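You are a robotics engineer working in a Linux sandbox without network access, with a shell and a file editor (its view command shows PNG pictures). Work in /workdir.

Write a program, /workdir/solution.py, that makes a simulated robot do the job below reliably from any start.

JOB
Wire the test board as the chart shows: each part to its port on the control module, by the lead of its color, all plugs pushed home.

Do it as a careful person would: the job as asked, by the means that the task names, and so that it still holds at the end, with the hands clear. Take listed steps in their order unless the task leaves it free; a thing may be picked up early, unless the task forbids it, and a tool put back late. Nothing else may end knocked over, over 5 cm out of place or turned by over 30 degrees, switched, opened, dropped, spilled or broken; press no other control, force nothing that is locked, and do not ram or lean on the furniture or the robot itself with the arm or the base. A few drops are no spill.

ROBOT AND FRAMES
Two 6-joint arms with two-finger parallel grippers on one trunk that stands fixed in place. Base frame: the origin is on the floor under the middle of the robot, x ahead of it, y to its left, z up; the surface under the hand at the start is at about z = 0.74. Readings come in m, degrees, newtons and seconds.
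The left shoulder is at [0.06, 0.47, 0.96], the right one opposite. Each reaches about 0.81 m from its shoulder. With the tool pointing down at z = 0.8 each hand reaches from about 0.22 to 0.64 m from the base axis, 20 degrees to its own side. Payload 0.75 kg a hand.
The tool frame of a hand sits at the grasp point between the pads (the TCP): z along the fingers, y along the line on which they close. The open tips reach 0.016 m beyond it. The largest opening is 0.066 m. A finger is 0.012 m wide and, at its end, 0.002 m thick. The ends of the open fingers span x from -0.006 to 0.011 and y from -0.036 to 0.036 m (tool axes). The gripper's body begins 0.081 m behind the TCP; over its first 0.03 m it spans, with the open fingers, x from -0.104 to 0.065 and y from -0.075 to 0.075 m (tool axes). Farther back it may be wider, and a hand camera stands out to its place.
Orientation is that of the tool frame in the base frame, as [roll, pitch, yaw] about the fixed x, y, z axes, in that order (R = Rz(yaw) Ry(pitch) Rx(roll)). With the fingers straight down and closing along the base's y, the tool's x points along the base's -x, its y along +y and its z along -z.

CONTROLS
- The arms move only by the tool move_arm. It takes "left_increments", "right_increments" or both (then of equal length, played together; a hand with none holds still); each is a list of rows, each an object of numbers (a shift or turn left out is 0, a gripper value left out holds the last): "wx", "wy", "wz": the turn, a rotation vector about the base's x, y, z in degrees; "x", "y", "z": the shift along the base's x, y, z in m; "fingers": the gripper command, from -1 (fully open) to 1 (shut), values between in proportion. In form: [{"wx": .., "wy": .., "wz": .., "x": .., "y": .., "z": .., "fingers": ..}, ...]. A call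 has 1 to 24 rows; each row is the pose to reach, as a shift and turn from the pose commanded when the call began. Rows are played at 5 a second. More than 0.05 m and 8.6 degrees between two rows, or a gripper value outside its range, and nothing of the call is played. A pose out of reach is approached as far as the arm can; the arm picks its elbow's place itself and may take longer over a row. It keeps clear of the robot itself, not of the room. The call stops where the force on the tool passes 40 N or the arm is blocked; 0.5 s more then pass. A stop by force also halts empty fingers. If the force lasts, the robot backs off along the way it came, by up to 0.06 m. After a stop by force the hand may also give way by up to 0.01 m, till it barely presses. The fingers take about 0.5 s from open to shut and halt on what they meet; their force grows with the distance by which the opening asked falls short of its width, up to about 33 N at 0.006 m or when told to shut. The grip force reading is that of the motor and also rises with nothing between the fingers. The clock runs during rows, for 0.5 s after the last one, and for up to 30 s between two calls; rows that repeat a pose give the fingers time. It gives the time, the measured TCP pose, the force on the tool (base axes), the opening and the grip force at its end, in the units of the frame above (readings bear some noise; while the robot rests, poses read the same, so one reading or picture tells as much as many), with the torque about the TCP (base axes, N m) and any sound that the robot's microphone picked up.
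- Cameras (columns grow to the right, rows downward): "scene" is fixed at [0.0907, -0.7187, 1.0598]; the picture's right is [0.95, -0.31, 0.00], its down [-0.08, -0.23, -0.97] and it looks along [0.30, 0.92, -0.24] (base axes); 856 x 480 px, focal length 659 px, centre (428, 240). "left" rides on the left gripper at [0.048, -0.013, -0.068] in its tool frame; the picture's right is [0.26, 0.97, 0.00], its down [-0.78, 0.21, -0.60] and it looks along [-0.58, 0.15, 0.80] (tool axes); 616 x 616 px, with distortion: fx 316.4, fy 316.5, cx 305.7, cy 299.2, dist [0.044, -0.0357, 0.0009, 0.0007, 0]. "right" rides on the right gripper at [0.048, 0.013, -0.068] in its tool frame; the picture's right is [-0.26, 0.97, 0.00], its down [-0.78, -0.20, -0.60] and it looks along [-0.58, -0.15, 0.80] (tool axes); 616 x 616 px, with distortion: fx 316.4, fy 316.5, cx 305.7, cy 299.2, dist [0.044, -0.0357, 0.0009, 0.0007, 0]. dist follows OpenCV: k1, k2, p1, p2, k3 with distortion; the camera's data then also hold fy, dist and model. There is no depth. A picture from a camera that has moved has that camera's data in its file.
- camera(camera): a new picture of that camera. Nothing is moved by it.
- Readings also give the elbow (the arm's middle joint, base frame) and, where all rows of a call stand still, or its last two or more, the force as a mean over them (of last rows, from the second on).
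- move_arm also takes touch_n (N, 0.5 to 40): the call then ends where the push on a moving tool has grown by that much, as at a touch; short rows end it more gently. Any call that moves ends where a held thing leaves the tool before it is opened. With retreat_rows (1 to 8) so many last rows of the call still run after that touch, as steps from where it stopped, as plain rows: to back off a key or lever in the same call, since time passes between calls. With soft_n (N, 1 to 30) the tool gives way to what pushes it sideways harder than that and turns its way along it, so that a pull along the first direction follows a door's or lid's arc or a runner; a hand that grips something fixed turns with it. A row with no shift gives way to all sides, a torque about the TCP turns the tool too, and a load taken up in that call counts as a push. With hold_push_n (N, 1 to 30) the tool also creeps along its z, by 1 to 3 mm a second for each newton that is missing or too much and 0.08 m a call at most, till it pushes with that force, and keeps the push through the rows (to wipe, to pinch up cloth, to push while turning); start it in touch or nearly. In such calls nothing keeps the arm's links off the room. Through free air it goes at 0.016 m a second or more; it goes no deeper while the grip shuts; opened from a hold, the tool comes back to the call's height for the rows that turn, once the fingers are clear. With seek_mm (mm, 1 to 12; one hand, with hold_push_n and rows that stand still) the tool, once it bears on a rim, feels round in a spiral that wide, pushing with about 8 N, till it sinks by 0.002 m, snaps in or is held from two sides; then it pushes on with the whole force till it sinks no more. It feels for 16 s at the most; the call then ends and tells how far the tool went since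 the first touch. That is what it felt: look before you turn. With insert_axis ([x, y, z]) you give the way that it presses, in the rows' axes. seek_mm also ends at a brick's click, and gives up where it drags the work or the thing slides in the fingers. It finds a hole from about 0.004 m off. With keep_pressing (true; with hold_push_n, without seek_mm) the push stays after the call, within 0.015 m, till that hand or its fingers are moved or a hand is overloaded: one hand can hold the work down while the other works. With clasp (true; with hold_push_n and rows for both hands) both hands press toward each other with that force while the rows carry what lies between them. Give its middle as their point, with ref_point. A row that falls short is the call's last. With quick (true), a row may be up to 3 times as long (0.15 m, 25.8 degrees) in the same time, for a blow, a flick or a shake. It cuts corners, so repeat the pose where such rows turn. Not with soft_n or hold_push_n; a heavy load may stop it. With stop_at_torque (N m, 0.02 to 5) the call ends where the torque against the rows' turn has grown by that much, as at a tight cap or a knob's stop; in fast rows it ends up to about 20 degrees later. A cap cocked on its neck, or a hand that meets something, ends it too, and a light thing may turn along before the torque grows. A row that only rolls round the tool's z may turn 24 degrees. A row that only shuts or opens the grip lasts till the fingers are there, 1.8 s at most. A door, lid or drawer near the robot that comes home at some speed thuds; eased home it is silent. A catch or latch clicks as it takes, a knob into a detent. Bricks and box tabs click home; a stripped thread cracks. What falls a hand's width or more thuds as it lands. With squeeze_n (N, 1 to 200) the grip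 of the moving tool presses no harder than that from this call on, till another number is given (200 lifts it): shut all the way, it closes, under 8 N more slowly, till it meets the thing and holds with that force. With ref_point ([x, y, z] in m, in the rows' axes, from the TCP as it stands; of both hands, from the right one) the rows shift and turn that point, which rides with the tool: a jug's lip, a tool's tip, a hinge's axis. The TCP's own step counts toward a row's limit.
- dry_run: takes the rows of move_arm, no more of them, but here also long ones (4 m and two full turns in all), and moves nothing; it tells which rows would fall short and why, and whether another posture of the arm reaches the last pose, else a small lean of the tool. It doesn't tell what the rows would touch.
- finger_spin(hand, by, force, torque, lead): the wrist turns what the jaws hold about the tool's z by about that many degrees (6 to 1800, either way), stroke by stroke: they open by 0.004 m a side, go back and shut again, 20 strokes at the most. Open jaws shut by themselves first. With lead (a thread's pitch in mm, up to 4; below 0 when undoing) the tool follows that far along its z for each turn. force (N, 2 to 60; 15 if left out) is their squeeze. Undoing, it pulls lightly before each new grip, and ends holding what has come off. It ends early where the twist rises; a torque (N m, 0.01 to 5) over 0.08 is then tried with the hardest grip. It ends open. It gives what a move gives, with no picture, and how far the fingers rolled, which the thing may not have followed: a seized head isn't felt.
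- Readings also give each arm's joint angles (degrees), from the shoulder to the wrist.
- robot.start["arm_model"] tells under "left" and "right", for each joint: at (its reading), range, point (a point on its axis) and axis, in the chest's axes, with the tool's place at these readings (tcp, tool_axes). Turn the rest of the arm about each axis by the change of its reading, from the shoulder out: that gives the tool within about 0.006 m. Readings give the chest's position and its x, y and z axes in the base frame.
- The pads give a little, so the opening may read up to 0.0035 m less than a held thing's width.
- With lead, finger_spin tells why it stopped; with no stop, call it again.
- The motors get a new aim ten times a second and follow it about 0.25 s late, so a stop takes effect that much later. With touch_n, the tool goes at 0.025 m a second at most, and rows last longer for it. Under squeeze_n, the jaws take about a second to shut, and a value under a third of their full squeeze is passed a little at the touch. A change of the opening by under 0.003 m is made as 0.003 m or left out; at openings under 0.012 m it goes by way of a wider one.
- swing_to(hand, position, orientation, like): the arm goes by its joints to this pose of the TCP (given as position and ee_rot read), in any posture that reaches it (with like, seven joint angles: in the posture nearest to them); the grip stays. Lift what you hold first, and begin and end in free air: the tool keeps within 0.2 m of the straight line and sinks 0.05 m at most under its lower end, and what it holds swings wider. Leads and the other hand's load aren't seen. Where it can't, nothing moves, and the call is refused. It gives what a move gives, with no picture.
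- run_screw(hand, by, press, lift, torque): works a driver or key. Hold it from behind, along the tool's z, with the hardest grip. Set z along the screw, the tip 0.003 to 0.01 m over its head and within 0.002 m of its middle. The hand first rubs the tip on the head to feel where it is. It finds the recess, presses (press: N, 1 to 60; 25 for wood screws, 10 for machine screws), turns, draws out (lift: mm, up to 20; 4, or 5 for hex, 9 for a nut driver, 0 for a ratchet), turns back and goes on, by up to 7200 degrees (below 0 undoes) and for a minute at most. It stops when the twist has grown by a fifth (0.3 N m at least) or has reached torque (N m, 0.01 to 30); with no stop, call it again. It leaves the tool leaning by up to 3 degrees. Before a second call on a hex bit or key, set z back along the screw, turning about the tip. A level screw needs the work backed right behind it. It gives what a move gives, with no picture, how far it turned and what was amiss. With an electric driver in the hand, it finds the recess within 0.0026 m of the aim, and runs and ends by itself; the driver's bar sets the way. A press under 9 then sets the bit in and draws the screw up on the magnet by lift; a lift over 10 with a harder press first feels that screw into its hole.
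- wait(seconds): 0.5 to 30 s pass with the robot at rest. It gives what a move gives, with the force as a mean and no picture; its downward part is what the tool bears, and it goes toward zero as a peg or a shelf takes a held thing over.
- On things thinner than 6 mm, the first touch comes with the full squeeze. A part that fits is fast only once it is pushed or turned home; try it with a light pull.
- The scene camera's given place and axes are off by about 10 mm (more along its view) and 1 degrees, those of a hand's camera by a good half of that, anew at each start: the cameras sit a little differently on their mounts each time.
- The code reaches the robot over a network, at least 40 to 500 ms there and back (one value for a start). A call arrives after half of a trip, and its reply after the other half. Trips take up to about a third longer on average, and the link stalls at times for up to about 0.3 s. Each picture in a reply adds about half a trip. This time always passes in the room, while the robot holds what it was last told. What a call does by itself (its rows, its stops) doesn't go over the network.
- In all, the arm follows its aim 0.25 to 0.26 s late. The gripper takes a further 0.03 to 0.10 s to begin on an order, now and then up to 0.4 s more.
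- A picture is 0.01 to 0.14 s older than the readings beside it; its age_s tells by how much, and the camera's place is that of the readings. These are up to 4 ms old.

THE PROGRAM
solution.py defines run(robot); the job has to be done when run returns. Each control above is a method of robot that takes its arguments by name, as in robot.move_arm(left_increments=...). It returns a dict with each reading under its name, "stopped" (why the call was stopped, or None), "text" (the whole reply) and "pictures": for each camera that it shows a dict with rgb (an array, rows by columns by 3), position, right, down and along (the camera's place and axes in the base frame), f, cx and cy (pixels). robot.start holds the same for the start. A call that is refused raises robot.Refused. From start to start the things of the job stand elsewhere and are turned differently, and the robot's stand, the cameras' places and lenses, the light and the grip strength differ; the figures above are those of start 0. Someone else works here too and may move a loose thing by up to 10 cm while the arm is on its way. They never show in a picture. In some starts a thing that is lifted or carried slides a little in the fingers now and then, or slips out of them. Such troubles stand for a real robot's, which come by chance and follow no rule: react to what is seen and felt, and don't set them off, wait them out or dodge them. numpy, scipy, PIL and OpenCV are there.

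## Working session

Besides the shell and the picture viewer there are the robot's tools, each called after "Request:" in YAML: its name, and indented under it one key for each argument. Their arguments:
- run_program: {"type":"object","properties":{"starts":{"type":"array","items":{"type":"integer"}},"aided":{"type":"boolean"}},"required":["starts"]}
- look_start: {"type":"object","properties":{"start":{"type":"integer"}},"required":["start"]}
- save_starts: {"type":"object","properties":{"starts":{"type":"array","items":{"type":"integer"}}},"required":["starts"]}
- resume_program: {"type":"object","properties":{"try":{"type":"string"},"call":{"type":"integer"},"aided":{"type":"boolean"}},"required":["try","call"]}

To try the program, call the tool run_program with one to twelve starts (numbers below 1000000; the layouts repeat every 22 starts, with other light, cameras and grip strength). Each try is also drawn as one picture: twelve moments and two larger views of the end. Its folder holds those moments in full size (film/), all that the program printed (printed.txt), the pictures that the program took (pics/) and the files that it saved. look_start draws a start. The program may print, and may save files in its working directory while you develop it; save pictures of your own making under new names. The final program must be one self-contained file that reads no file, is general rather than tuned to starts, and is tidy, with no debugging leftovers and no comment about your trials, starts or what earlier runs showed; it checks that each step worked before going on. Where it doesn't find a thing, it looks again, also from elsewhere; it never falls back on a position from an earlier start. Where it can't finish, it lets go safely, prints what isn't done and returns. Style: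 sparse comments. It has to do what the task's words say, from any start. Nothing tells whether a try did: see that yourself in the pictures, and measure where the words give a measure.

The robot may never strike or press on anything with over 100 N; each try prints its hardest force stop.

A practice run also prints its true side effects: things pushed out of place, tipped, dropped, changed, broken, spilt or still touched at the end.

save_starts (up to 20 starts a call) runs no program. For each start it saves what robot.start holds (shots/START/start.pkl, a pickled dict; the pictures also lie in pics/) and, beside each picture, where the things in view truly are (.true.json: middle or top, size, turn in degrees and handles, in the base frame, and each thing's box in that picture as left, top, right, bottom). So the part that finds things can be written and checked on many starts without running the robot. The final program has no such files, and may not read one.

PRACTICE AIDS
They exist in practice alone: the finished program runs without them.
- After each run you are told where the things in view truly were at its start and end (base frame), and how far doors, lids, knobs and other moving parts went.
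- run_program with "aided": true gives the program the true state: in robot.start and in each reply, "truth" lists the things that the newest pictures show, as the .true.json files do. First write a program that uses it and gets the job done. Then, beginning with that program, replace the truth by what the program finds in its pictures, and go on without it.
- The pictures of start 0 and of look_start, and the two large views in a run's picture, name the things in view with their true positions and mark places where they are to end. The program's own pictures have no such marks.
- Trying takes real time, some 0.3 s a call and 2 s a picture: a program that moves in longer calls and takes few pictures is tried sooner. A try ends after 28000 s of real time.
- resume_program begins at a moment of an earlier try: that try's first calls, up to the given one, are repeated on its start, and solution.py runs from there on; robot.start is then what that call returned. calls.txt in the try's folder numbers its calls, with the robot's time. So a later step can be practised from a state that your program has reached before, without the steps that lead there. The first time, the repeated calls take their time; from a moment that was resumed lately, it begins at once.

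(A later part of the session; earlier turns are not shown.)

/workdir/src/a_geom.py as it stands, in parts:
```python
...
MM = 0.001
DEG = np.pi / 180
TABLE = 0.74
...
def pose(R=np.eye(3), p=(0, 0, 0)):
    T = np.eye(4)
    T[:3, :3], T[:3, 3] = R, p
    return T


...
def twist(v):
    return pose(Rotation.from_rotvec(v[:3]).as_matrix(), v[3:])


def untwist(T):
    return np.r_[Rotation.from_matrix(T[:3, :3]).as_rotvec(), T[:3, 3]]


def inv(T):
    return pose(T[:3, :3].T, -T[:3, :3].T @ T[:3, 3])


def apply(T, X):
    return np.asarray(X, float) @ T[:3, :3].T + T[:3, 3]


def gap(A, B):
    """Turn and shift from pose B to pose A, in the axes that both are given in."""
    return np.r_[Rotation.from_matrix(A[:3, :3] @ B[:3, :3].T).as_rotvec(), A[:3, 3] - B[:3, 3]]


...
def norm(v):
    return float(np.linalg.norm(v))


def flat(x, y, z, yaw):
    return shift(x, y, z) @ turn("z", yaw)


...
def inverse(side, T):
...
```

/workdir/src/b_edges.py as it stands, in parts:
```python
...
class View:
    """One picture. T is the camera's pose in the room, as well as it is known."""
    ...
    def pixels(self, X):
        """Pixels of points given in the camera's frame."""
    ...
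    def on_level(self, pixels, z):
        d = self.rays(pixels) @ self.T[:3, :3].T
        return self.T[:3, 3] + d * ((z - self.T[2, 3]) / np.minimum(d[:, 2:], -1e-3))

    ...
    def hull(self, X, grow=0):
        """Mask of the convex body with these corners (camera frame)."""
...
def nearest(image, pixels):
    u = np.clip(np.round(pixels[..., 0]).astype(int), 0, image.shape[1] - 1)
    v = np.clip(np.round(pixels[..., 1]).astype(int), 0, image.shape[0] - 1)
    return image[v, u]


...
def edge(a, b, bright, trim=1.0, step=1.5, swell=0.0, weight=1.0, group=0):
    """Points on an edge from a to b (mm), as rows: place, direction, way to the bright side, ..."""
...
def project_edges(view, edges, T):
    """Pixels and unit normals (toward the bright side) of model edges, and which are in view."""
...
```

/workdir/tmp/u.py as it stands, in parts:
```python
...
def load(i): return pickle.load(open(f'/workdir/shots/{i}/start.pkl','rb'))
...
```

```bash
cd /workdir/tmp; cat > b.py <<'E'
exec(open('../src/a_geom.py').read())
import pickle
np.set_printoptions(suppress=True,precision=2,linewidth=200)
for run in ('007_start1','007_start2'):
  L=pickle.load(open(f'../runs/{run}/log.pkl','rb'))
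  for side in ('left','right'):
    print(run,side)
    for j in range(6):
        print(j,np.array([(inverse(side,l[3])-inverse(side,l[2]))[j]/DEG for l in L if l[0]==side and l[1][:2]==('j',j)]))
    if run[-1]=='1' or side=='left':
      for tag in ('back','rest','dither'):
        A=np.array([np.r_[(inverse(side,l[3])-inverse(side,l[2]))/DEG,gap(l[3],l[2])[3:]*1e3] for l in L if l[0]==side and l[1]==tag])
        print(tag,A.mean(0),A.std(0))
E
python3 b.py
```

```text
007_start1 left
0 [-0.25 -0.24 -0.31 -0.25 -0.19  0.21 -0.14  0.07  0.11  0.15 -0.02  0.04  0.14 -0.01  0.04 -0.05 -0.02]
1 [-0.65 -0.6  -0.5  -0.7  -0.56 -0.16  0.25  0.65  1.    0.95  1.08  0.88  1.07  0.95  1.2   0.21 -0.73]
2 [0.61 0.44 0.62 0.48 0.55 1.05 1.36 1.33 1.53 1.16 1.12 1.59 1.45 1.42 1.39 0.71 0.74]
3 [0.33 0.79 0.8  0.18 0.54 0.99 0.52 0.92 0.72 1.15 0.74 1.16 0.8  1.2  0.81 0.3  0.61]
4 [-0.85 -0.91 -0.18 -0.58 -1.03 -0.38 -0.49 -0.08  0.12  0.06 -0.25 -0.43 -0.49 -0.33 -0.18 -0.76 -0.88]
5 [-0.95 -0.86 -0.6  -0.22 -0.6  -0.2  -0.84 -0.64 -0.37 -0.44 -0.69 -0.7  -0.75 -0.6  -0.57 -0.1  -0.82]
back [ 0.01 -0.34  1.35  0.56 -0.56 -0.54 -3.18  4.45 -3.13] [0.14 0.37 0.44 0.17 0.3  0.32 2.12 2.07 3.08]
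rest [-0.   -0.3   1.25  0.62 -0.49 -0.55 -2.88  4.27 -2.95] [0.12 0.31 0.35 0.13 0.23 0.22 1.7  1.71 2.72]
dither [-0.09  0.18  1.06  0.57 -0.55 -0.42 -3.4   3.48 -6.25] [0.07 0.14 0.25 0.22 0.19 0.24 1.04 1.43 1.49]
007_start1 right
0 [ 0.09  0.05 -0.04 -0.08 -0.1   0.27  0.08  0.08  0.15  0.11  0.11  0.03  0.15  0.14  0.1  -0.2  -0.06]
1 [-1.02 -0.98 -1.19 -1.18 -1.12 -0.61 -0.2   0.2   0.6   0.46  0.81  0.81  0.77  0.75  0.77 -0.26 -0.94]
2 [0.78 1.04 1.16 0.91 0.77 1.18 1.45 1.64 1.83 1.63 1.46 1.32 1.59 1.57 1.46 0.96 0.75]
3 [-0.52 -0.5  -0.58 -0.58 -0.68 -0.02  0.41  0.07  0.45 -0.08  0.28 -0.22  0.16  0.09  0.16 -0.4  -0.47]
4 [-1.2  -0.96 -1.28 -1.21 -0.81 -0.29 -0.83 -0.33 -0.23 -0.3   0.   -0.65 -0.68 -0.17 -0.84 -1.01 -1.1 ]
5 [-0.18 -0.12  0.14 -0.23  0.04  0.52  0.74  0.2   0.35  0.4   0.33  0.49  0.68  0.21  0.23 -0.49 -0.58]
back [-0.13  0.01  1.07 -0.28 -0.65 -0.05 -1.7  -4.07 -5.2 ] [0.09 0.64 0.45 0.41 0.42 0.33 1.24 1.01 4.23]
rest [-0.12 -0.01  1.09 -0.3  -0.66 -0.   -1.78 -4.03 -5.08] [0.09 0.57 0.34 0.27 0.34 0.28 1.01 0.98 4.01]
dither [-0.1  -0.17  1.34 -0.09 -0.83  0.04 -2.83 -4.02 -5.05] [0.07 0.17 0.21 0.12 0.28 0.11 0.98 0.76 1.45]
007_start2 left
0 [-0.04  0.06 -0.15  0.05 -0.01  0.    0.06  0.24  0.15  0.06  0.09  0.19  0.12 -0.01  0.07  0.01 -0.05]
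1 [-0.81 -0.85 -0.87 -0.77 -0.64 -0.24  0.17  0.6   0.92  0.98  1.04  0.93  1.06  0.98  1.09  0.09 -0.76]
2 [0.49 0.39 0.69 0.68 0.91 1.34 1.74 1.35 1.29 1.12 1.28 1.41 1.4  1.18 1.19 0.75 0.8 ]
3 [0.34 0.61 0.28 0.57 0.42 0.64 1.1  0.54 0.95 0.99 0.37 0.79 0.85 0.95 0.82 0.21 0.34]
4 [-0.82 -1.15 -1.28 -0.66 -1.14 -0.75 -0.48 -0.16 -0.8  -0.35 -0.2  -0.29 -0.16 -0.95 -0.55 -0.55 -1.29]
5 [-0.63 -0.16 -0.61 -0.23 -0.69 -0.47 -0.1  -0.57 -0.11 -0.35  0.05 -0.01 -0.14 -0.3  -0.15 -1.05 -0.06]
back [ 0.1  -0.05  0.96  0.24 -0.52  0.06 -2.18  3.65 -4.  ] [0.11 0.41 0.47 0.45 0.28 0.41 1.34 1.62 3.29]
rest [ 0.08 -0.07  1.04  0.24 -0.58  0.04 -2.52  3.67 -4.2 ] [0.1  0.38 0.37 0.34 0.19 0.4  1.18 1.39 3.04]
dither [-0.05 -0.16  1.23  0.46 -0.81 -0.27 -3.27  2.92 -4.05] [0.08 0.13 0.25 0.22 0.21 0.19 0.61 1.1  1.58]
007_start2 right
0 [-0.47 -0.26 -0.22 -0.2  -0.14  0.19  0.12  0.14  0.18  0.2   0.02 -0.03  0.05  0.02  0.07 -0.14 -0.23]
1 [-0.89 -1.03 -0.84 -0.76 -0.82 -0.42 -0.05  0.37  0.75  1.09  0.91  1.14  0.87  0.74  0.82 -0.18 -1.12]
2 [0.82 0.75 0.91 0.47 0.57 1.06 1.4  1.48 1.69 1.78 1.57 1.65 1.74 1.36 1.66 0.95 1.06]
3 [-0.07 -0.19 -0.43 -0.81 -0.28  0.06  0.2   0.22  0.21  0.35  0.25  0.04  0.23  0.45  0.02 -0.37 -0.46]
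4 [-0.71 -0.83 -1.07 -1.09 -1.47 -1.03 -0.67 -0.61 -0.52 -0.29 -0.33 -0.3  -0.28 -0.04 -0.02 -0.9  -1.26]
5 [-0.44 -0.61  0.07 -0.16 -0.56 -0.16 -0.    0.4   0.32  0.16 -0.12  0.34  0.27  0.13  0.48 -0.24 -0.34]
```

```bash
cd /workdir
cd src; cat > c_models.py <<'E'

# ---------------------------------------------------------------- the fingers

def finger_edges(opening):
    g, rows = opening / MM / 2, []
    for s in (1, -1):
        rows += edge([-0.3, s * g, 16], [-5.8, s * g, -14], [0, -s, 0], 3)
        rows += edge([-0.3, s * g, 16], [10.1, s * g, 16], [0, -s, 1], 1.3, 0.8)
        rows += edge([10.1, s * (g - 0.9), 16], [15.9, s * (g + 7.4), -9], [1, 0, 1], 3)
    return np.array(rows)


def finger_bodies(opening):
    g = opening / MM / 2
    return [np.array([[-0.3, s * g, 16], [10.1, s * g, 16], [-13, s * g, -52], [24, s * g, -45],
                      [-13, s * (g + 30), -52], [24, s * (g + 21), -42]]) * MM for s in (1, -1)]


def find_mount(view, nominal, opening):
    """Where the tool truly is in the camera's frame, from the outline of the fingers."""
    image = 60 * np.log(view.rgb.mean(2) + 15)
    edges = finger_edges(opening)
    slope = np.dstack(np.gradient(cv2.GaussianBlur(image, (0, 0), 2))[::-1])
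    n = project_edges(view, edges, nominal)[1]
    steps = np.arange(-11, 11.1) * MM
    shifts = np.array(list(itertools.product(steps, repeat=3)))
    u = view.pixels(apply(nominal, edges[:, :3])[None] + shifts[:, None])
    score = np.clip((nearest(slope, u) * n).sum(-1), -6, 6).sum(1)
    start = pose(p=shifts[score.argmax()]) @ nominal
    return Fit(view, image, lambda T: edges, nominal, [0.4 * DEG] * 3 + [4 * MM] * 3, (6, 3, 2), 3,
               start, inv(nominal)[:3, 3])


# ---------------------------------------------------------------- the board
# Its frame: origin in the mouth of port 3, x into the sockets, y to the left. Sizes in mm.

SOCKETS = {"heater": 225, "inlet valve": 145, "port 1": 80, "port 2": 40, "port 3": 0, "port 4": -40,
           "port 5": -80, "door switch": -145, "wash motor": -210, "sensor": -275}
SOCKET_HEIGHT = 38 * MM
PLATE_TOP, PLATE_FRONT, PLATE_ENDS = -26.4, -32.5, (-308, 258)
POST, MODULE = 15.1, 104.3
BOARD_BODIES = np.array([[[0, -MODULE, PLATE_TOP], [70, MODULE, 31]]]
                        + [[[0, y - POST, PLATE_TOP], [27, y + POST, 14]]
                           for y in SOCKETS.values() if abs(y) > MODULE]) * MM
FRAMES, LABELS, OUTLINES, PLATE = 10, 11, 12, 13


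def board_edges():
    rows = []

    def rectangle(y, w, h, way, trim, step, group):
        for s in (1, -1):
            rows.extend(edge([0, y - w, s * h], [0, y + w, s * h], [0, 0, s * way], trim, step, group=group))
            rows.extend(edge([0, y + s * w, -h], [0, y + s * w, h], [0, s * way, 0], trim, step, group=group))

    for i, y in enumerate(SOCKETS.values()):
        rectangle(y, 6.7, 3.6, 1, 1.2, 1.2, i)
        if abs(y) < MODULE:
            rectangle(y, 13.78, 11.08, -1, 3, 2, FRAMES)
            continue
        rows += edge([0, y - POST, PLATE_TOP], [0, y + POST, PLATE_TOP], [0, 0, 1], 3, 3, 0, 0.5, OUTLINES)
        for s, x in ((1, -25.9), (-1, -2.7)):
            rows += edge([0.5, y + s * POST, PLATE_TOP], [0.5, y + s * POST, 14], [0, -s, 0], 3, 3, 0, 0.5, OUTLINES)
            rows += edge([-2.7, y + s * 28, PLATE_TOP], [-25.9, y + s * 28, PLATE_TOP], [0, -s, 0], 2, 3, group=LABELS)
            rows += edge([x, y - 28, PLATE_TOP], [x, y + 28, PLATE_TOP], [s, 0, 0], 3, 4, group=LABELS)
    rows += edge([0, -MODULE, PLATE_TOP], [0, MODULE, PLATE_TOP], [0, 0, -1], 4, 4, 0, 0.5, OUTLINES)
    rows += edge([PLATE_FRONT, PLATE_ENDS[0], -37.5], [PLATE_FRONT, PLATE_ENDS[1], -37.5], [0, 0, 1], 8, 4, 0, 0.3, PLATE)
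    return np.array(rows)


BOARD_EDGES = board_edges()


def behind(eye, X, boxes, slack=0.8 * MM):
    """Which points are hidden from the eye by one of the boxes."""
    hidden = np.zeros(len(X), bool)
    d = eye - X + 1e-12
    for low, high in boxes:
        a, b = (low + slack - X) / d, (high - slack - X) / d
        enter, leave = np.minimum(a, b).max(1), np.maximum(a, b).min(1)
        hidden |= (leave > np.maximum(enter, 0)) & (enter < 1)
    return hidden


def board_model(taken=()):
    boxes = list(BOARD_BODIES)
    boxes += [np.array([[-34, SOCKETS[s] - 11, -10], [1, SOCKETS[s] + 11, 10]]) * MM for s in taken]

    def model(T):
        eye, E = inv(T)[:3, 3], BOARD_EDGES
        to_eye = eye - E[:, :3]
        distance = np.linalg.norm(to_eye, axis=1)
        upright = (E[:, 11] == OUTLINES) & (np.abs(E[:, 5]) > 0.5)
        keep = ~(upright & ((to_eye * E[:, 6:9]).sum(1) < 0.003))
        keep &= distance < max(0.22, 1.6 * distance.min())
        return E[keep & ~behind(eye, E[:, :3], boxes)]
    return model


def board_image(view):
    return 60 * np.log(view.rgb[..., 1:].mean(2) + 60)


def find_slots(view):
    """Pixels of dark, solid spots on a light ground."""
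    grey = cv2.GaussianBlur(view.rgb[..., 1:].mean(2), (0, 0), 0.8)
    ground = cv2.morphologyEx(grey, cv2.MORPH_CLOSE, cv2.getStructuringElement(cv2.MORPH_ELLIPSE, (23, 23)))
    dark = ((grey < 0.55 * ground) & (view.blocked == 0)).astype(np.uint8)
    spots = []
    for outline in cv2.findContours(dark, cv2.RETR_LIST, cv2.CHAIN_APPROX_NONE)[0]:
        area = cv2.contourArea(outline)
        if 14 < area < 1200 and area > 0.85 * cv2.contourArea(cv2.convexHull(outline)):
            m = cv2.moments(outline)
            spot = np.array([m["m10"], m["m01"]]) / m["m00"]
            if nearest(dark, spot):
                spots.append(spot)
    return np.array(spots).reshape(-1, 2)


def search_board(view):
    """The board's fit in a picture, without knowing where it stands; None if it isn't seen."""
    spots = find_slots(view)
    level = TABLE + SOCKET_HEIGHT
    places = view.on_level(spots, level) if len(spots) else np.zeros((0, 3))
    near = np.linalg.norm(places - view.T[:3, 3], axis=1) < 0.45
    spots, places = spots[near], places[near, 0] + 1j * places[near, 1]
    slots = 1j * np.array(list(SOCKETS.values())) * MM
    guesses = {}
    for i, j in itertools.permutations(range(len(spots)), 2):
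        for a, b in itertools.combinations(range(len(slots)), 2):
            scale = (places[i] - places[j]) / (slots[a] - slots[b])
            if 0.75 < abs(scale) < 1.3 and abs(np.angle(scale)) < 40 * DEG:
                origin = places[i] - scale * slots[a]
                miss = np.abs((origin + scale * slots)[:, None] - places)
                pairs = tuple((k, miss[k].argmin()) for k in np.flatnonzero(miss.min(1) < 5 * MM))
                guesses[pairs] = flat(origin.real, origin.imag, level, np.angle(scale))
    image, best = board_image(view), None
    spread = np.array([4 * DEG, 4 * DEG, 10 * DEG, 0.05, 0.05, 0.01])
    for pairs in sorted(guesses, key=len, reverse=True)[:12]:
        prior = inv(view.T) @ guesses[pairs]
        pivot = pose(p=inv(prior)[:3, 3])
        X = np.array([[0, slots[k].imag, 0] for k, _ in pairs])
        u = spots[[i for _, i in pairs]]
        v = least_squares(lambda v: np.r_[(view.pixels(apply(prior @ pivot @ twist(v) @ inv(pivot), X)) - u).ravel(),
                                          v / spread], np.zeros(6), x_scale=spread).x
        fit = Fit(view, image, board_model(), prior, spread, (8, 6, 4, 3, 2, 2), 1.0,
                  prior @ pivot @ twist(v) @ inv(pivot), pivot[:3, 3])
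        if fit.share > 0.6 and fit.count > 150 and (best is None or fit.count * fit.share > best.count * best.share):
            best = fit
    return best

E
cat > ../tmp/core.py <<'E'
import glob as _g
for _f in sorted(_g.glob('/workdir/src/[a-y]_*.py')): exec(compile(open(_f).read(),_f,'exec'))
import pickle,json,time
np.set_printoptions(suppress=True,precision=2,linewidth=200)
def load(i): return pickle.load(open(f'/workdir/shots/{i}/start.pkl','rb'))
def save(n,im): cv2.imwrite(n,np.clip(im,0,255).astype(np.uint8)[...,::-1] if im.ndim==3 else im)
def rd(s,c): return pose(Rotation.from_euler('xyz',s[c+'_ee_rot'],degrees=True).as_matrix(),s[c+'_position'])
def draw(im,view,f):
    u=project_edges(view,f.edges,f.T)[0]
    for q,g in zip(u,f.good): cv2.circle(im,tuple(np.round(q).astype(int)),1,(0,255,0) if g else (255,0,255),-1)
def u8(view,k=1.3): return np.clip(view.rgb*k,0,255).astype(np.uint8)
def grid(ims,n):
    ims=list(ims)+[np.zeros_like(ims[0])]*(-len(ims)%n)
    return np.vstack([np.hstack(ims[i:i+n]) for i in range(0,len(ims),n)])
E
cd ../tmp; cat > b.py <<'E'
from core import *
L=pickle.load(open('/workdir/runs/004_start0/log.pkl','rb'))[:14]+pickle.load(open('/workdir/runs/003_start0/log.pkl','rb'))
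ims=[];M={}
for i,l in enumerate(L):
    c=l[1]; v=View(l[2]['pictures'][c]); nom=inv(v.T)@rd(l[3],c)
    if c not in M:
        f=find_mount(v,nom,l[3][c+'_opening']); M[c]=f.T; print(c,f.share,(inv(f.T)-inv(nom))[:3,3]*1e3)
    for b in finger_bodies(l[3][c+'_opening']): v.blocked|=v.hull(apply(M[c],b),4)
    t=time.time(); f=search_board(v)
    if f is None: print(i,None); continue
    B=v.T@f.T; print(i,c,f.count,round(f.share,2),untwist(B)*[57.3,57.3,57.3,1e3,1e3,1e3],round(time.time()-t,2))
    im=u8(v); im[v.blocked>0]//=2; im[...,2][v.blocked>0]+=40; draw(im,v,f); ims.append(im[:450])
save('z.png',grid(ims[::3][:6],3))
E
python3 b.py
```

```text
right 0.926829268292683 [-0.21 -4.56 -1.79]
0 right 203 0.96 [ -4.57  -2.83   2.6  497.18 115.77 762.5 ] 0.58
1 right 335 0.94 [ -4.71  -2.6    2.34 499.8  117.76 767.08] 0.43
2 right 426 0.93 [ -4.64  -2.07   2.08 501.98 117.09 773.99] 0.39
3 right 571 0.98 [ -4.64  -3.24   2.61 501.5  118.17 771.09] 0.45
4 right 375 0.99 [ -5.16  -3.72   2.79 491.63 116.2  752.51] 0.39
5 None
6 right 424 0.98 [ -3.81  -1.72   1.59 500.55 112.64 776.26] 0.37
7 None
8 None
left 0.8658536585365854 [-5.47  0.34  1.61]
9 None
10 None
11 left 234 0.89 [  1.31  -0.63  -5.38 479.51 111.15 774.03] 0.4
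12 left 332 0.95 [  1.14  -0.92  -5.55 489.54 110.27 777.45] 0.35
13 left 526 0.99 [  0.8   -2.15  -5.66 479.02 110.47 777.53] 0.44
14 None
15 right 383 0.96 [ -4.15  -2.2    3.62 489.87 122.57 761.61] 0.4
16 right 255 0.94 [ -4.42  -1.68   3.7  486.93 123.04 758.2 ] 0.21
17 None
18 None
19 None
20 right 242 0.89 [ -4.01  -2.13   3.14 499.12 123.54 773.62] 0.29
21 right 301 0.96 [ -3.54  -2.07   4.05 490.95 124.16 767.25] 0.32
22 None
23 None
24 None
25 None
26 None
27 None
28 None
29 None
30 None
31 left 282 0.93 [ -0.65  -2.58  -5.59 488.07 108.03 781.28] 0.33
32 None
33 left 421 0.98 [ -0.37  -1.83  -5.25 484.4   98.88 781.71] 0.39
34 None
35 None
36 None
```

View /workdir/tmp/z.png

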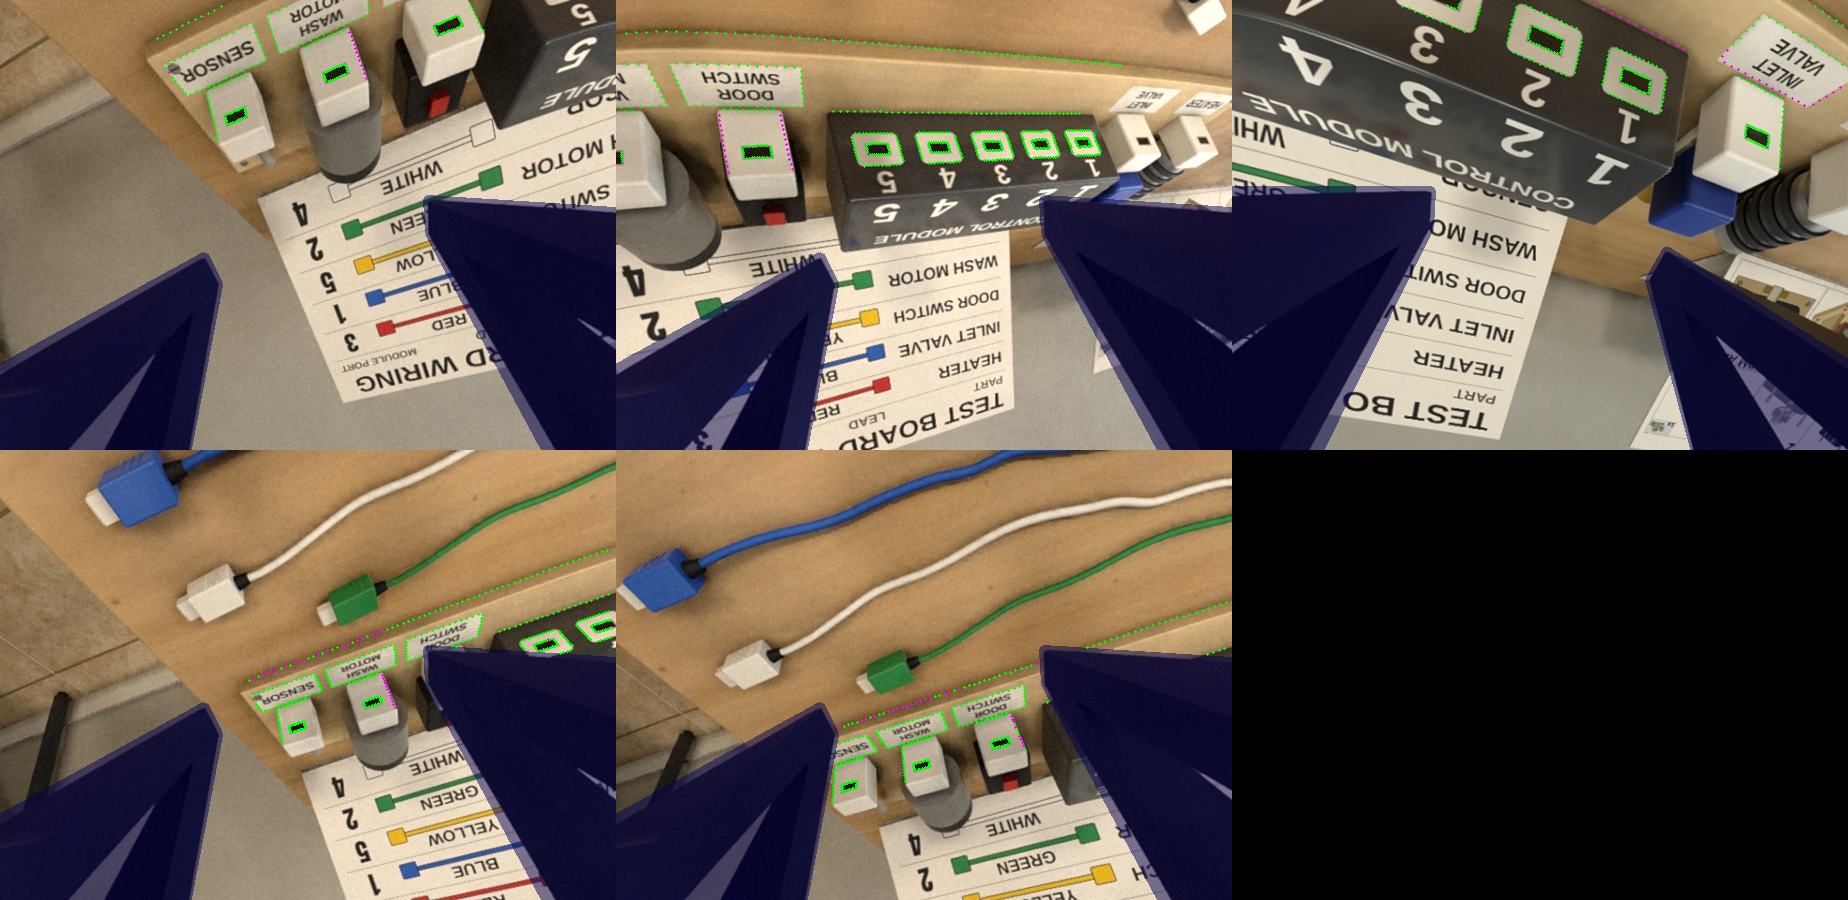

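```bash
cd /workdir; ls -la . src tmp runs; wc -l src/*.py
```

```text
.:
total 44
drwxr-xr-x  8 agent agent 4096 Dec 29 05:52 .
drwxr-xr-x 22 root  root  4096 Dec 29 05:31 ..
drwxr-xr-x  2 agent agent 4096 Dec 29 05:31 pics
drwxr-xr-x  9 agent agent 4096 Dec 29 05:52 runs
drwxr-xr-x 26 agent agent 4096 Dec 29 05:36 shots
-rw-r--r--  1 agent agent 4315 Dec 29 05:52 solution.py
drwxr-xr-x  2 agent agent 4096 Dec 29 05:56 src
drwxr-xr-x  3 agent agent 4096 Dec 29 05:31 start0
drwxr-xr-x  2 agent agent 4096 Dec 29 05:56 tmp

runs:
total 36
drwxr-xr-x 9 agent agent 4096 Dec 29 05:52 .
drwxr-xr-x 8 agent agent 4096 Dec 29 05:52 ..
drwxr-xr-x 4 agent agent 4096 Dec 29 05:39 003_start0
drwxr-xr-x 4 agent agent 4096 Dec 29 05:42 004_start0
drwxr-xr-x 4 agent agent 4096 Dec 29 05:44 005_start0
drwxr-xr-x 4 agent agent 4096 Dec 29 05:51 006_start1
drwxr-xr-x 4 agent agent 4096 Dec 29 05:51 006_start2
drwxr-xr-x 4 agent agent 4096 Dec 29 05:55 007_start1
drwxr-xr-x 4 agent agent 4096 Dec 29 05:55 007_start2

src:
total 28
drwxr-xr-x 2 agent agent 4096 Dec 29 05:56 .
drwxr-xr-x 8 agent agent 4096 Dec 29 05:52 ..
-rw-r--r-- 1 agent agent 2860 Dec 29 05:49 a_geom.py
-rw-r--r-- 1 agent agent 7815 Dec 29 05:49 b_edges.py
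-rw-r--r-- 1 agent agent 7294 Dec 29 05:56 c_models.py

tmp:
total 36416
drwxr-xr-x 2 agent agent     4096 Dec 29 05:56 .
drwxr-xr-x 8 agent agent     4096 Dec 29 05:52 ..
-rw-r--r-- 1 agent agent     2747 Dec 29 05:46 a.py
-rw-r--r-- 1 agent agent      779 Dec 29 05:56 b.py
-rw-r--r-- 1 agent agent     2922 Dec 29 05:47 ba.pkl
-rw-r--r-- 1 agent agent     6581 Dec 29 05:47 ba.py
-rw-r--r-- 1 agent agent 20499417 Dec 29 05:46 cams0.pkl
-rw-r--r-- 1 agent agent      875 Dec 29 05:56 core.py
-rw-r--r-- 1 agent agent     2856 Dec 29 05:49 fing.py
-rw-r--r-- 1 agent agent     1744 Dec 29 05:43 kin.py
-rw-r--r-- 1 agent agent      304 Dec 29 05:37 mont.py
-rw-r--r-- 1 agent agent      892 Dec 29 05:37 mont2.py
-rw-r--r-- 1 agent agent  3633788 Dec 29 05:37 scene0.png
-rw-r--r-- 1 agent agent  3844712 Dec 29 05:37 scene1.png
-rw-r--r-- 1 agent agent  3255057 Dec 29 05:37 scene2.png
-rw-r--r-- 1 agent agent  3744616 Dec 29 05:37 scene3.png
-rw-r--r-- 1 agent agent     1065 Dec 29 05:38 u.py
-rw-r--r-- 1 agent agent     1790 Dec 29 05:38 xlib.py
-rw-r--r-- 1 agent agent  2243907 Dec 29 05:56 z.png
  104 src/a_geom.py
  159 src/b_edges.py
  151 src/c_models.py
  414 total
```

```bash
cd /workdir; cat src/a_geom.py src/b_edges.py
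```

```text
import itertools

import cv2
import numpy as np
from scipy.ndimage import gaussian_filter1d, map_coordinates
from scipy.optimize import least_squares
from scipy.spatial.transform import Rotation

MM = 0.001
DEG = np.pi / 180
TABLE = 0.74


# ---------------------------------------------------------------- poses

def pose(R=np.eye(3), p=(0, 0, 0)):
    T = np.eye(4)
    T[:3, :3], T[:3, 3] = R, p
    return T


def shift(x=0.0, y=0.0, z=0.0):
    return pose(p=(x, y, z))


def turn(axis, angle):
    return pose(Rotation.from_euler(axis, angle).as_matrix())


def twist(v):
    return pose(Rotation.from_rotvec(v[:3]).as_matrix(), v[3:])


def untwist(T):
    return np.r_[Rotation.from_matrix(T[:3, :3]).as_rotvec(), T[:3, 3]]


def inv(T):
    return pose(T[:3, :3].T, -T[:3, :3].T @ T[:3, 3])


def apply(T, X):
    return np.asarray(X, float) @ T[:3, :3].T + T[:3, 3]


def gap(A, B):
    """Turn and shift from pose B to pose A, in the axes that both are given in."""
    return np.r_[Rotation.from_matrix(A[:3, :3] @ B[:3, :3].T).as_rotvec(), A[:3, 3] - B[:3, 3]]


def moved(T, v):
    return pose(Rotation.from_rotvec(v[:3]).as_matrix() @ T[:3, :3], T[:3, 3] + v[3:])


def heading(T):
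    return np.arctan2(T[1, 0], T[0, 0])


def wrap(a):
    return (a + np.pi) % (2 * np.pi) - np.pi


def norm(v):
    return float(np.linalg.norm(v))


def flat(x, y, z, yaw):
    return shift(x, y, z) @ turn("z", yaw)


def tilted(tilt):
    """The tool pointing down and leaning forward, its camera behind it."""
    return turn("y", np.pi - tilt)


# ---------------------------------------------------------------- arm kinematics

SHOULDER = {"left": np.array([0.06, 0.47, 0.96]), "right": np.array([0.06, -0.47, 0.96])}
UPPER, FORE, HAND = 0.3059, 0.3, 0.2


def forward(side, q):
    return (pose(p=SHOULDER[side]) @ turn("z", q[0]) @ turn("y", q[1]) @ shift(z=UPPER)
            @ turn("y", q[2] - np.pi / 2) @ shift(FORE) @ turn("x", q[3]) @ turn("y", q[4])
            @ turn("x", q[5]) @ shift(HAND) @ turn("y", np.pi / 2))


def inverse(side, T):
    d = T[:3, 3] - HAND * T[:3, 2] - SHOULDER[side]
    reach = np.clip(norm(d), 0.05, UPPER + FORE - 1e-5)
    lean = np.arctan2(np.hypot(d[0], d[1]), d[2]) - np.arccos(
        (UPPER ** 2 + reach ** 2 - FORE ** 2) / (2 * UPPER * reach))
    bend = np.arccos((reach ** 2 - UPPER ** 2 - FORE ** 2) / (2 * UPPER * FORE))
    yaw = np.arctan2(d[1], d[0])
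    M = inv(turn("z", yaw) @ turn("y", lean + bend - np.pi / 2)) @ T @ turn("y", -np.pi / 2)
    roll, pitch = np.arctan2(M[1, 0], -M[2, 0]), np.arccos(np.clip(M[0, 0], -1, 1))
    N = inv(turn("x", roll) @ turn("y", pitch)) @ M
    return np.array([yaw, lean, bend, roll, pitch, np.arctan2(N[2, 1], N[1, 1])])


def jacobian(side, q):
    T = forward(side, q)
    return np.array([gap(forward(side, q + 1e-5 * e), T) / 1e-5 for e in np.eye(6)]).T


# ---------------------------------------------------------------- pictures and edge fitting

class View:
    """One picture. T is the camera's pose in the room, as well as it is known."""

    def __init__(self, picture, gains=(1, 1, 1)):
        self.rgb = picture["rgb"].astype(np.float32) * np.float32(gains)
        self.size = np.array(self.rgb.shape[1::-1])
        self.focal = np.array([picture["f"], picture.get("fy", picture["f"])])
        self.centre = np.array([picture["cx"], picture["cy"]])
        self.dist = np.array(picture.get("dist", np.zeros(5)), float)
        axes = np.array([picture["right"], picture["down"], picture["along"]]).T
        self.T = pose(Rotation.from_matrix(axes).as_matrix(), picture["position"])
        self.blocked = np.zeros(self.rgb.shape[:2], np.uint8)

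    def pixels(self, X):
        """Pixels of points given in the camera's frame."""
        n = np.clip(X[..., :2] / np.maximum(X[..., 2:], 1e-3), -1.25, 1.25)
        x, y = n[..., 0], n[..., 1]
        k1, k2, p1, p2 = self.dist[:4]
        r = x * x + y * y
        gain = 1 + k1 * r + k2 * r * r
        n = np.stack([x * gain + 2 * p1 * x * y + p2 * (r + 2 * x * x),
                      y * gain + p1 * (r + 2 * y * y) + 2 * p2 * x * y], -1)
        return n * self.focal + self.centre

    def rays(self, pixels):
        K = np.array([[self.focal[0], 0, self.centre[0]], [0, self.focal[1], self.centre[1]], [0, 0, 1]])
        n = cv2.undistortPoints(np.array(pixels, float).reshape(-1, 1, 2), K, self.dist).reshape(-1, 2)
        return np.c_[n, np.ones(len(n))]

    def on_level(self, pixels, z):
        d = self.rays(pixels) @ self.T[:3, :3].T
        return self.T[:3, 3] + d * ((z - self.T[2, 3]) / np.minimum(d[:, 2:], -1e-3))

    def sees(self, pixels, margin=4):
        inside = np.all((pixels > margin) & (pixels < self.size - 1 - margin), -1)
        return inside & (nearest(self.blocked, pixels) == 0)

    def hull(self, X, grow=0):
        """Mask of the convex body with these corners (camera frame)."""
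        mask = np.zeros(self.rgb.shape[:2], np.uint8)
        outline = cv2.convexHull(np.round(self.pixels(X)).astype(np.int32))
        cv2.fillConvexPoly(mask, outline, 1)
        if grow:
            cv2.polylines(mask, [outline], True, 1, 2 * grow)
        return mask


def nearest(image, pixels):
    u = np.clip(np.round(pixels[..., 0]).astype(int), 0, image.shape[1] - 1)
    v = np.clip(np.round(pixels[..., 1]).astype(int), 0, image.shape[0] - 1)
    return image[v, u]


def sample(image, pixels):
    return map_coordinates(image, [pixels[..., 1], pixels[..., 0]], order=1, mode="nearest")


def edge(a, b, bright, trim=1.0, step=1.5, swell=0.0, weight=1.0, group=0):
    """Points on an edge from a to b (mm), as rows: place, direction, way to the bright side, ..."""
    a, b = np.array(a, float), np.array(b, float)
    along = (b - a) / norm(b - a)
    length = norm(b - a) - 2 * trim
    return [np.r_[(a + along * (trim + s)) * MM, along, bright, swell * MM, weight, group]
            for s in np.linspace(0, length, max(2, int(length / step) + 1))]


def project_edges(view, edges, T):
    """Pixels and unit normals (toward the bright side) of model edges, and which are in view."""
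    X = apply(T, edges[:, :3])
    u = view.pixels(X)
    along = view.pixels(X + 1e-4 * edges[:, 3:6] @ T[:3, :3].T) - u
    n = along[:, ::-1] * [-1, 1] / (np.linalg.norm(along, axis=1, keepdims=True) + 1e-12)
    bright = view.pixels(X + 1e-4 * edges[:, 6:9] @ T[:3, :3].T) - u
    n *= np.where((bright * n).sum(1) < 0, -1, 1)[:, None]
    u = u - n * (edges[:, 9] * view.focal[0] / np.linalg.norm(X, axis=1)
                 * (1 + ((X[:, :2] * n).sum(1) / X[:, 2]) ** 2) ** 0.5
                 * np.linalg.norm(X, axis=1) / X[:, 2])[:, None]
    return u, n, (X[:, 2] > 0.02) & view.sees(u)


def find_edges(image, u, n, radius, contrast):
    """Offset of the steepest rise along each normal, and whether it is a clear one."""
    s = np.arange(-radius - 2.5, radius + 2.51, 0.5)
    line = u[:, None] + n[:, None] * s[:, None]
    side = (n[:, ::-1] * [-1, 1])[:, None]
    profile = sum(sample(image, line + k * side) for k in (-1, 0, 1)) / 3
    rise = 2 * gaussian_filter1d(profile, 1.6, axis=1, order=1, mode="nearest")[:, 4:-4]
    s, rows = s[4:-4], np.arange(len(u))
    peak = np.zeros(rise.shape, bool)
    peak[:, 1:-1] = (rise[:, 1:-1] >= rise[:, :-2]) & (rise[:, 1:-1] >= rise[:, 2:])
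    j = np.clip((rise * peak * np.exp(-0.7 * (s / radius) ** 2)).argmax(1), 1, len(s) - 2)
    a, b, c = rise[rows, j - 1], rise[rows, j], rise[rows, j + 1]
    offset = s[j] + 0.25 * np.clip((a - c) / np.minimum(a - 2 * b + c, -1e-9), -2, 2)
    return offset, peak[rows, j] & (b > contrast)


def slide_edges(view, image, edges, T, radius, cap):
    """The pose, turned about the camera, at which the model's edges lie best on the picture's."""
    u, n, seen = project_edges(view, edges, T)
    if seen.sum() < 5:
        return T
    u, n, weight = u[seen], n[seen], edges[seen, 10]
    soft = cv2.GaussianBlur(image, (0, 0), 1.5)
    slope = np.dstack(np.gradient(soft)[::-1]) * (view.blocked == 0)[..., None]
    steps = np.arange(-radius, radius + 1, 1 if radius < 12 else 2)
    shifts = np.array(list(itertools.product(steps, steps)), float)
    rise = np.clip((nearest(slope, u[None] + shifts[:, None]) * n).sum(-1), -cap, cap)
    score = rise @ weight * (1 - 0.15 * (shifts ** 2).sum(1) / radius ** 2)
    middle = np.average(u, 0, weight)
    a, b = (r / norm(r) for r in view.rays([middle, middle + shifts[score.argmax()]]))
    return twist(np.r_[np.cross(a, b), 0, 0, 0]) @ T


class Fit:
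    """Pose T of an edge model in the camera's frame, fitted to a picture.

    The prior pose holds to within `spread` (turns about `pivot` and shifts, in the model's axes).
    """

    def __init__(self, view, image, model, prior, spread, radii, contrast, start=None, pivot=(0, 0, 0)):
        self.T = prior if start is None else start
        self.share, self.count, self.info = 0.0, 0, np.zeros((6, 6))
        self.edges, self.good = np.zeros((0, 12)), np.zeros(0, bool)
        to_pivot = pose(p=pivot)
        stiffness = np.diag(1 / np.asarray(spread, float) ** 2)
        for radius in radii:
            edges = model(self.T)
            u, n, seen = project_edges(view, edges, self.T)
            if seen.sum() < 6:
                self.share, self.count = 0.0, 0
                return
            edges, u, n = edges[seen], u[seen], n[seen]
            offset, clear = find_edges(image, u, n, radius, contrast)
            frame = self.T @ to_pivot
            X = edges[:, :3] - pivot
            base = view.pixels(apply(frame, X))
            J = np.array([((view.pixels(apply(frame @ twist(1e-6 * e), X)) - base) * n).sum(1)
                          for e in np.eye(6)]).T / 1e-6
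            away = untwist(inv(prior @ to_pivot) @ frame)
            step = np.zeros(6)
            scale = max(0.5, radius / 4)
            for k in (3, 2, 1.5, 1, 1, 1):
                error = offset - J @ step
                weight = clear * edges[:, 10] / (1 + (error / (k * scale)) ** 2) ** 2 / (2 * scale) ** 2
                self.info = J.T @ (J * weight[:, None])
                step = np.linalg.solve(self.info + stiffness, J.T @ (weight * offset) - stiffness @ away)
            self.T = frame @ twist(step) @ inv(to_pivot)
            self.edges, self.good = edges, clear & (np.abs(offset - J @ step) < 1.0)
            self.count = int(self.good.sum())
            self.share = float(np.average(self.good, weights=edges[:, 10]))

    def share_of(self, group):
        """How many of a group's points were found, and how many are in view."""
        mine = self.edges[:, 11] == group
        return int(self.good[mine].sum()), int(mine.sum())
```

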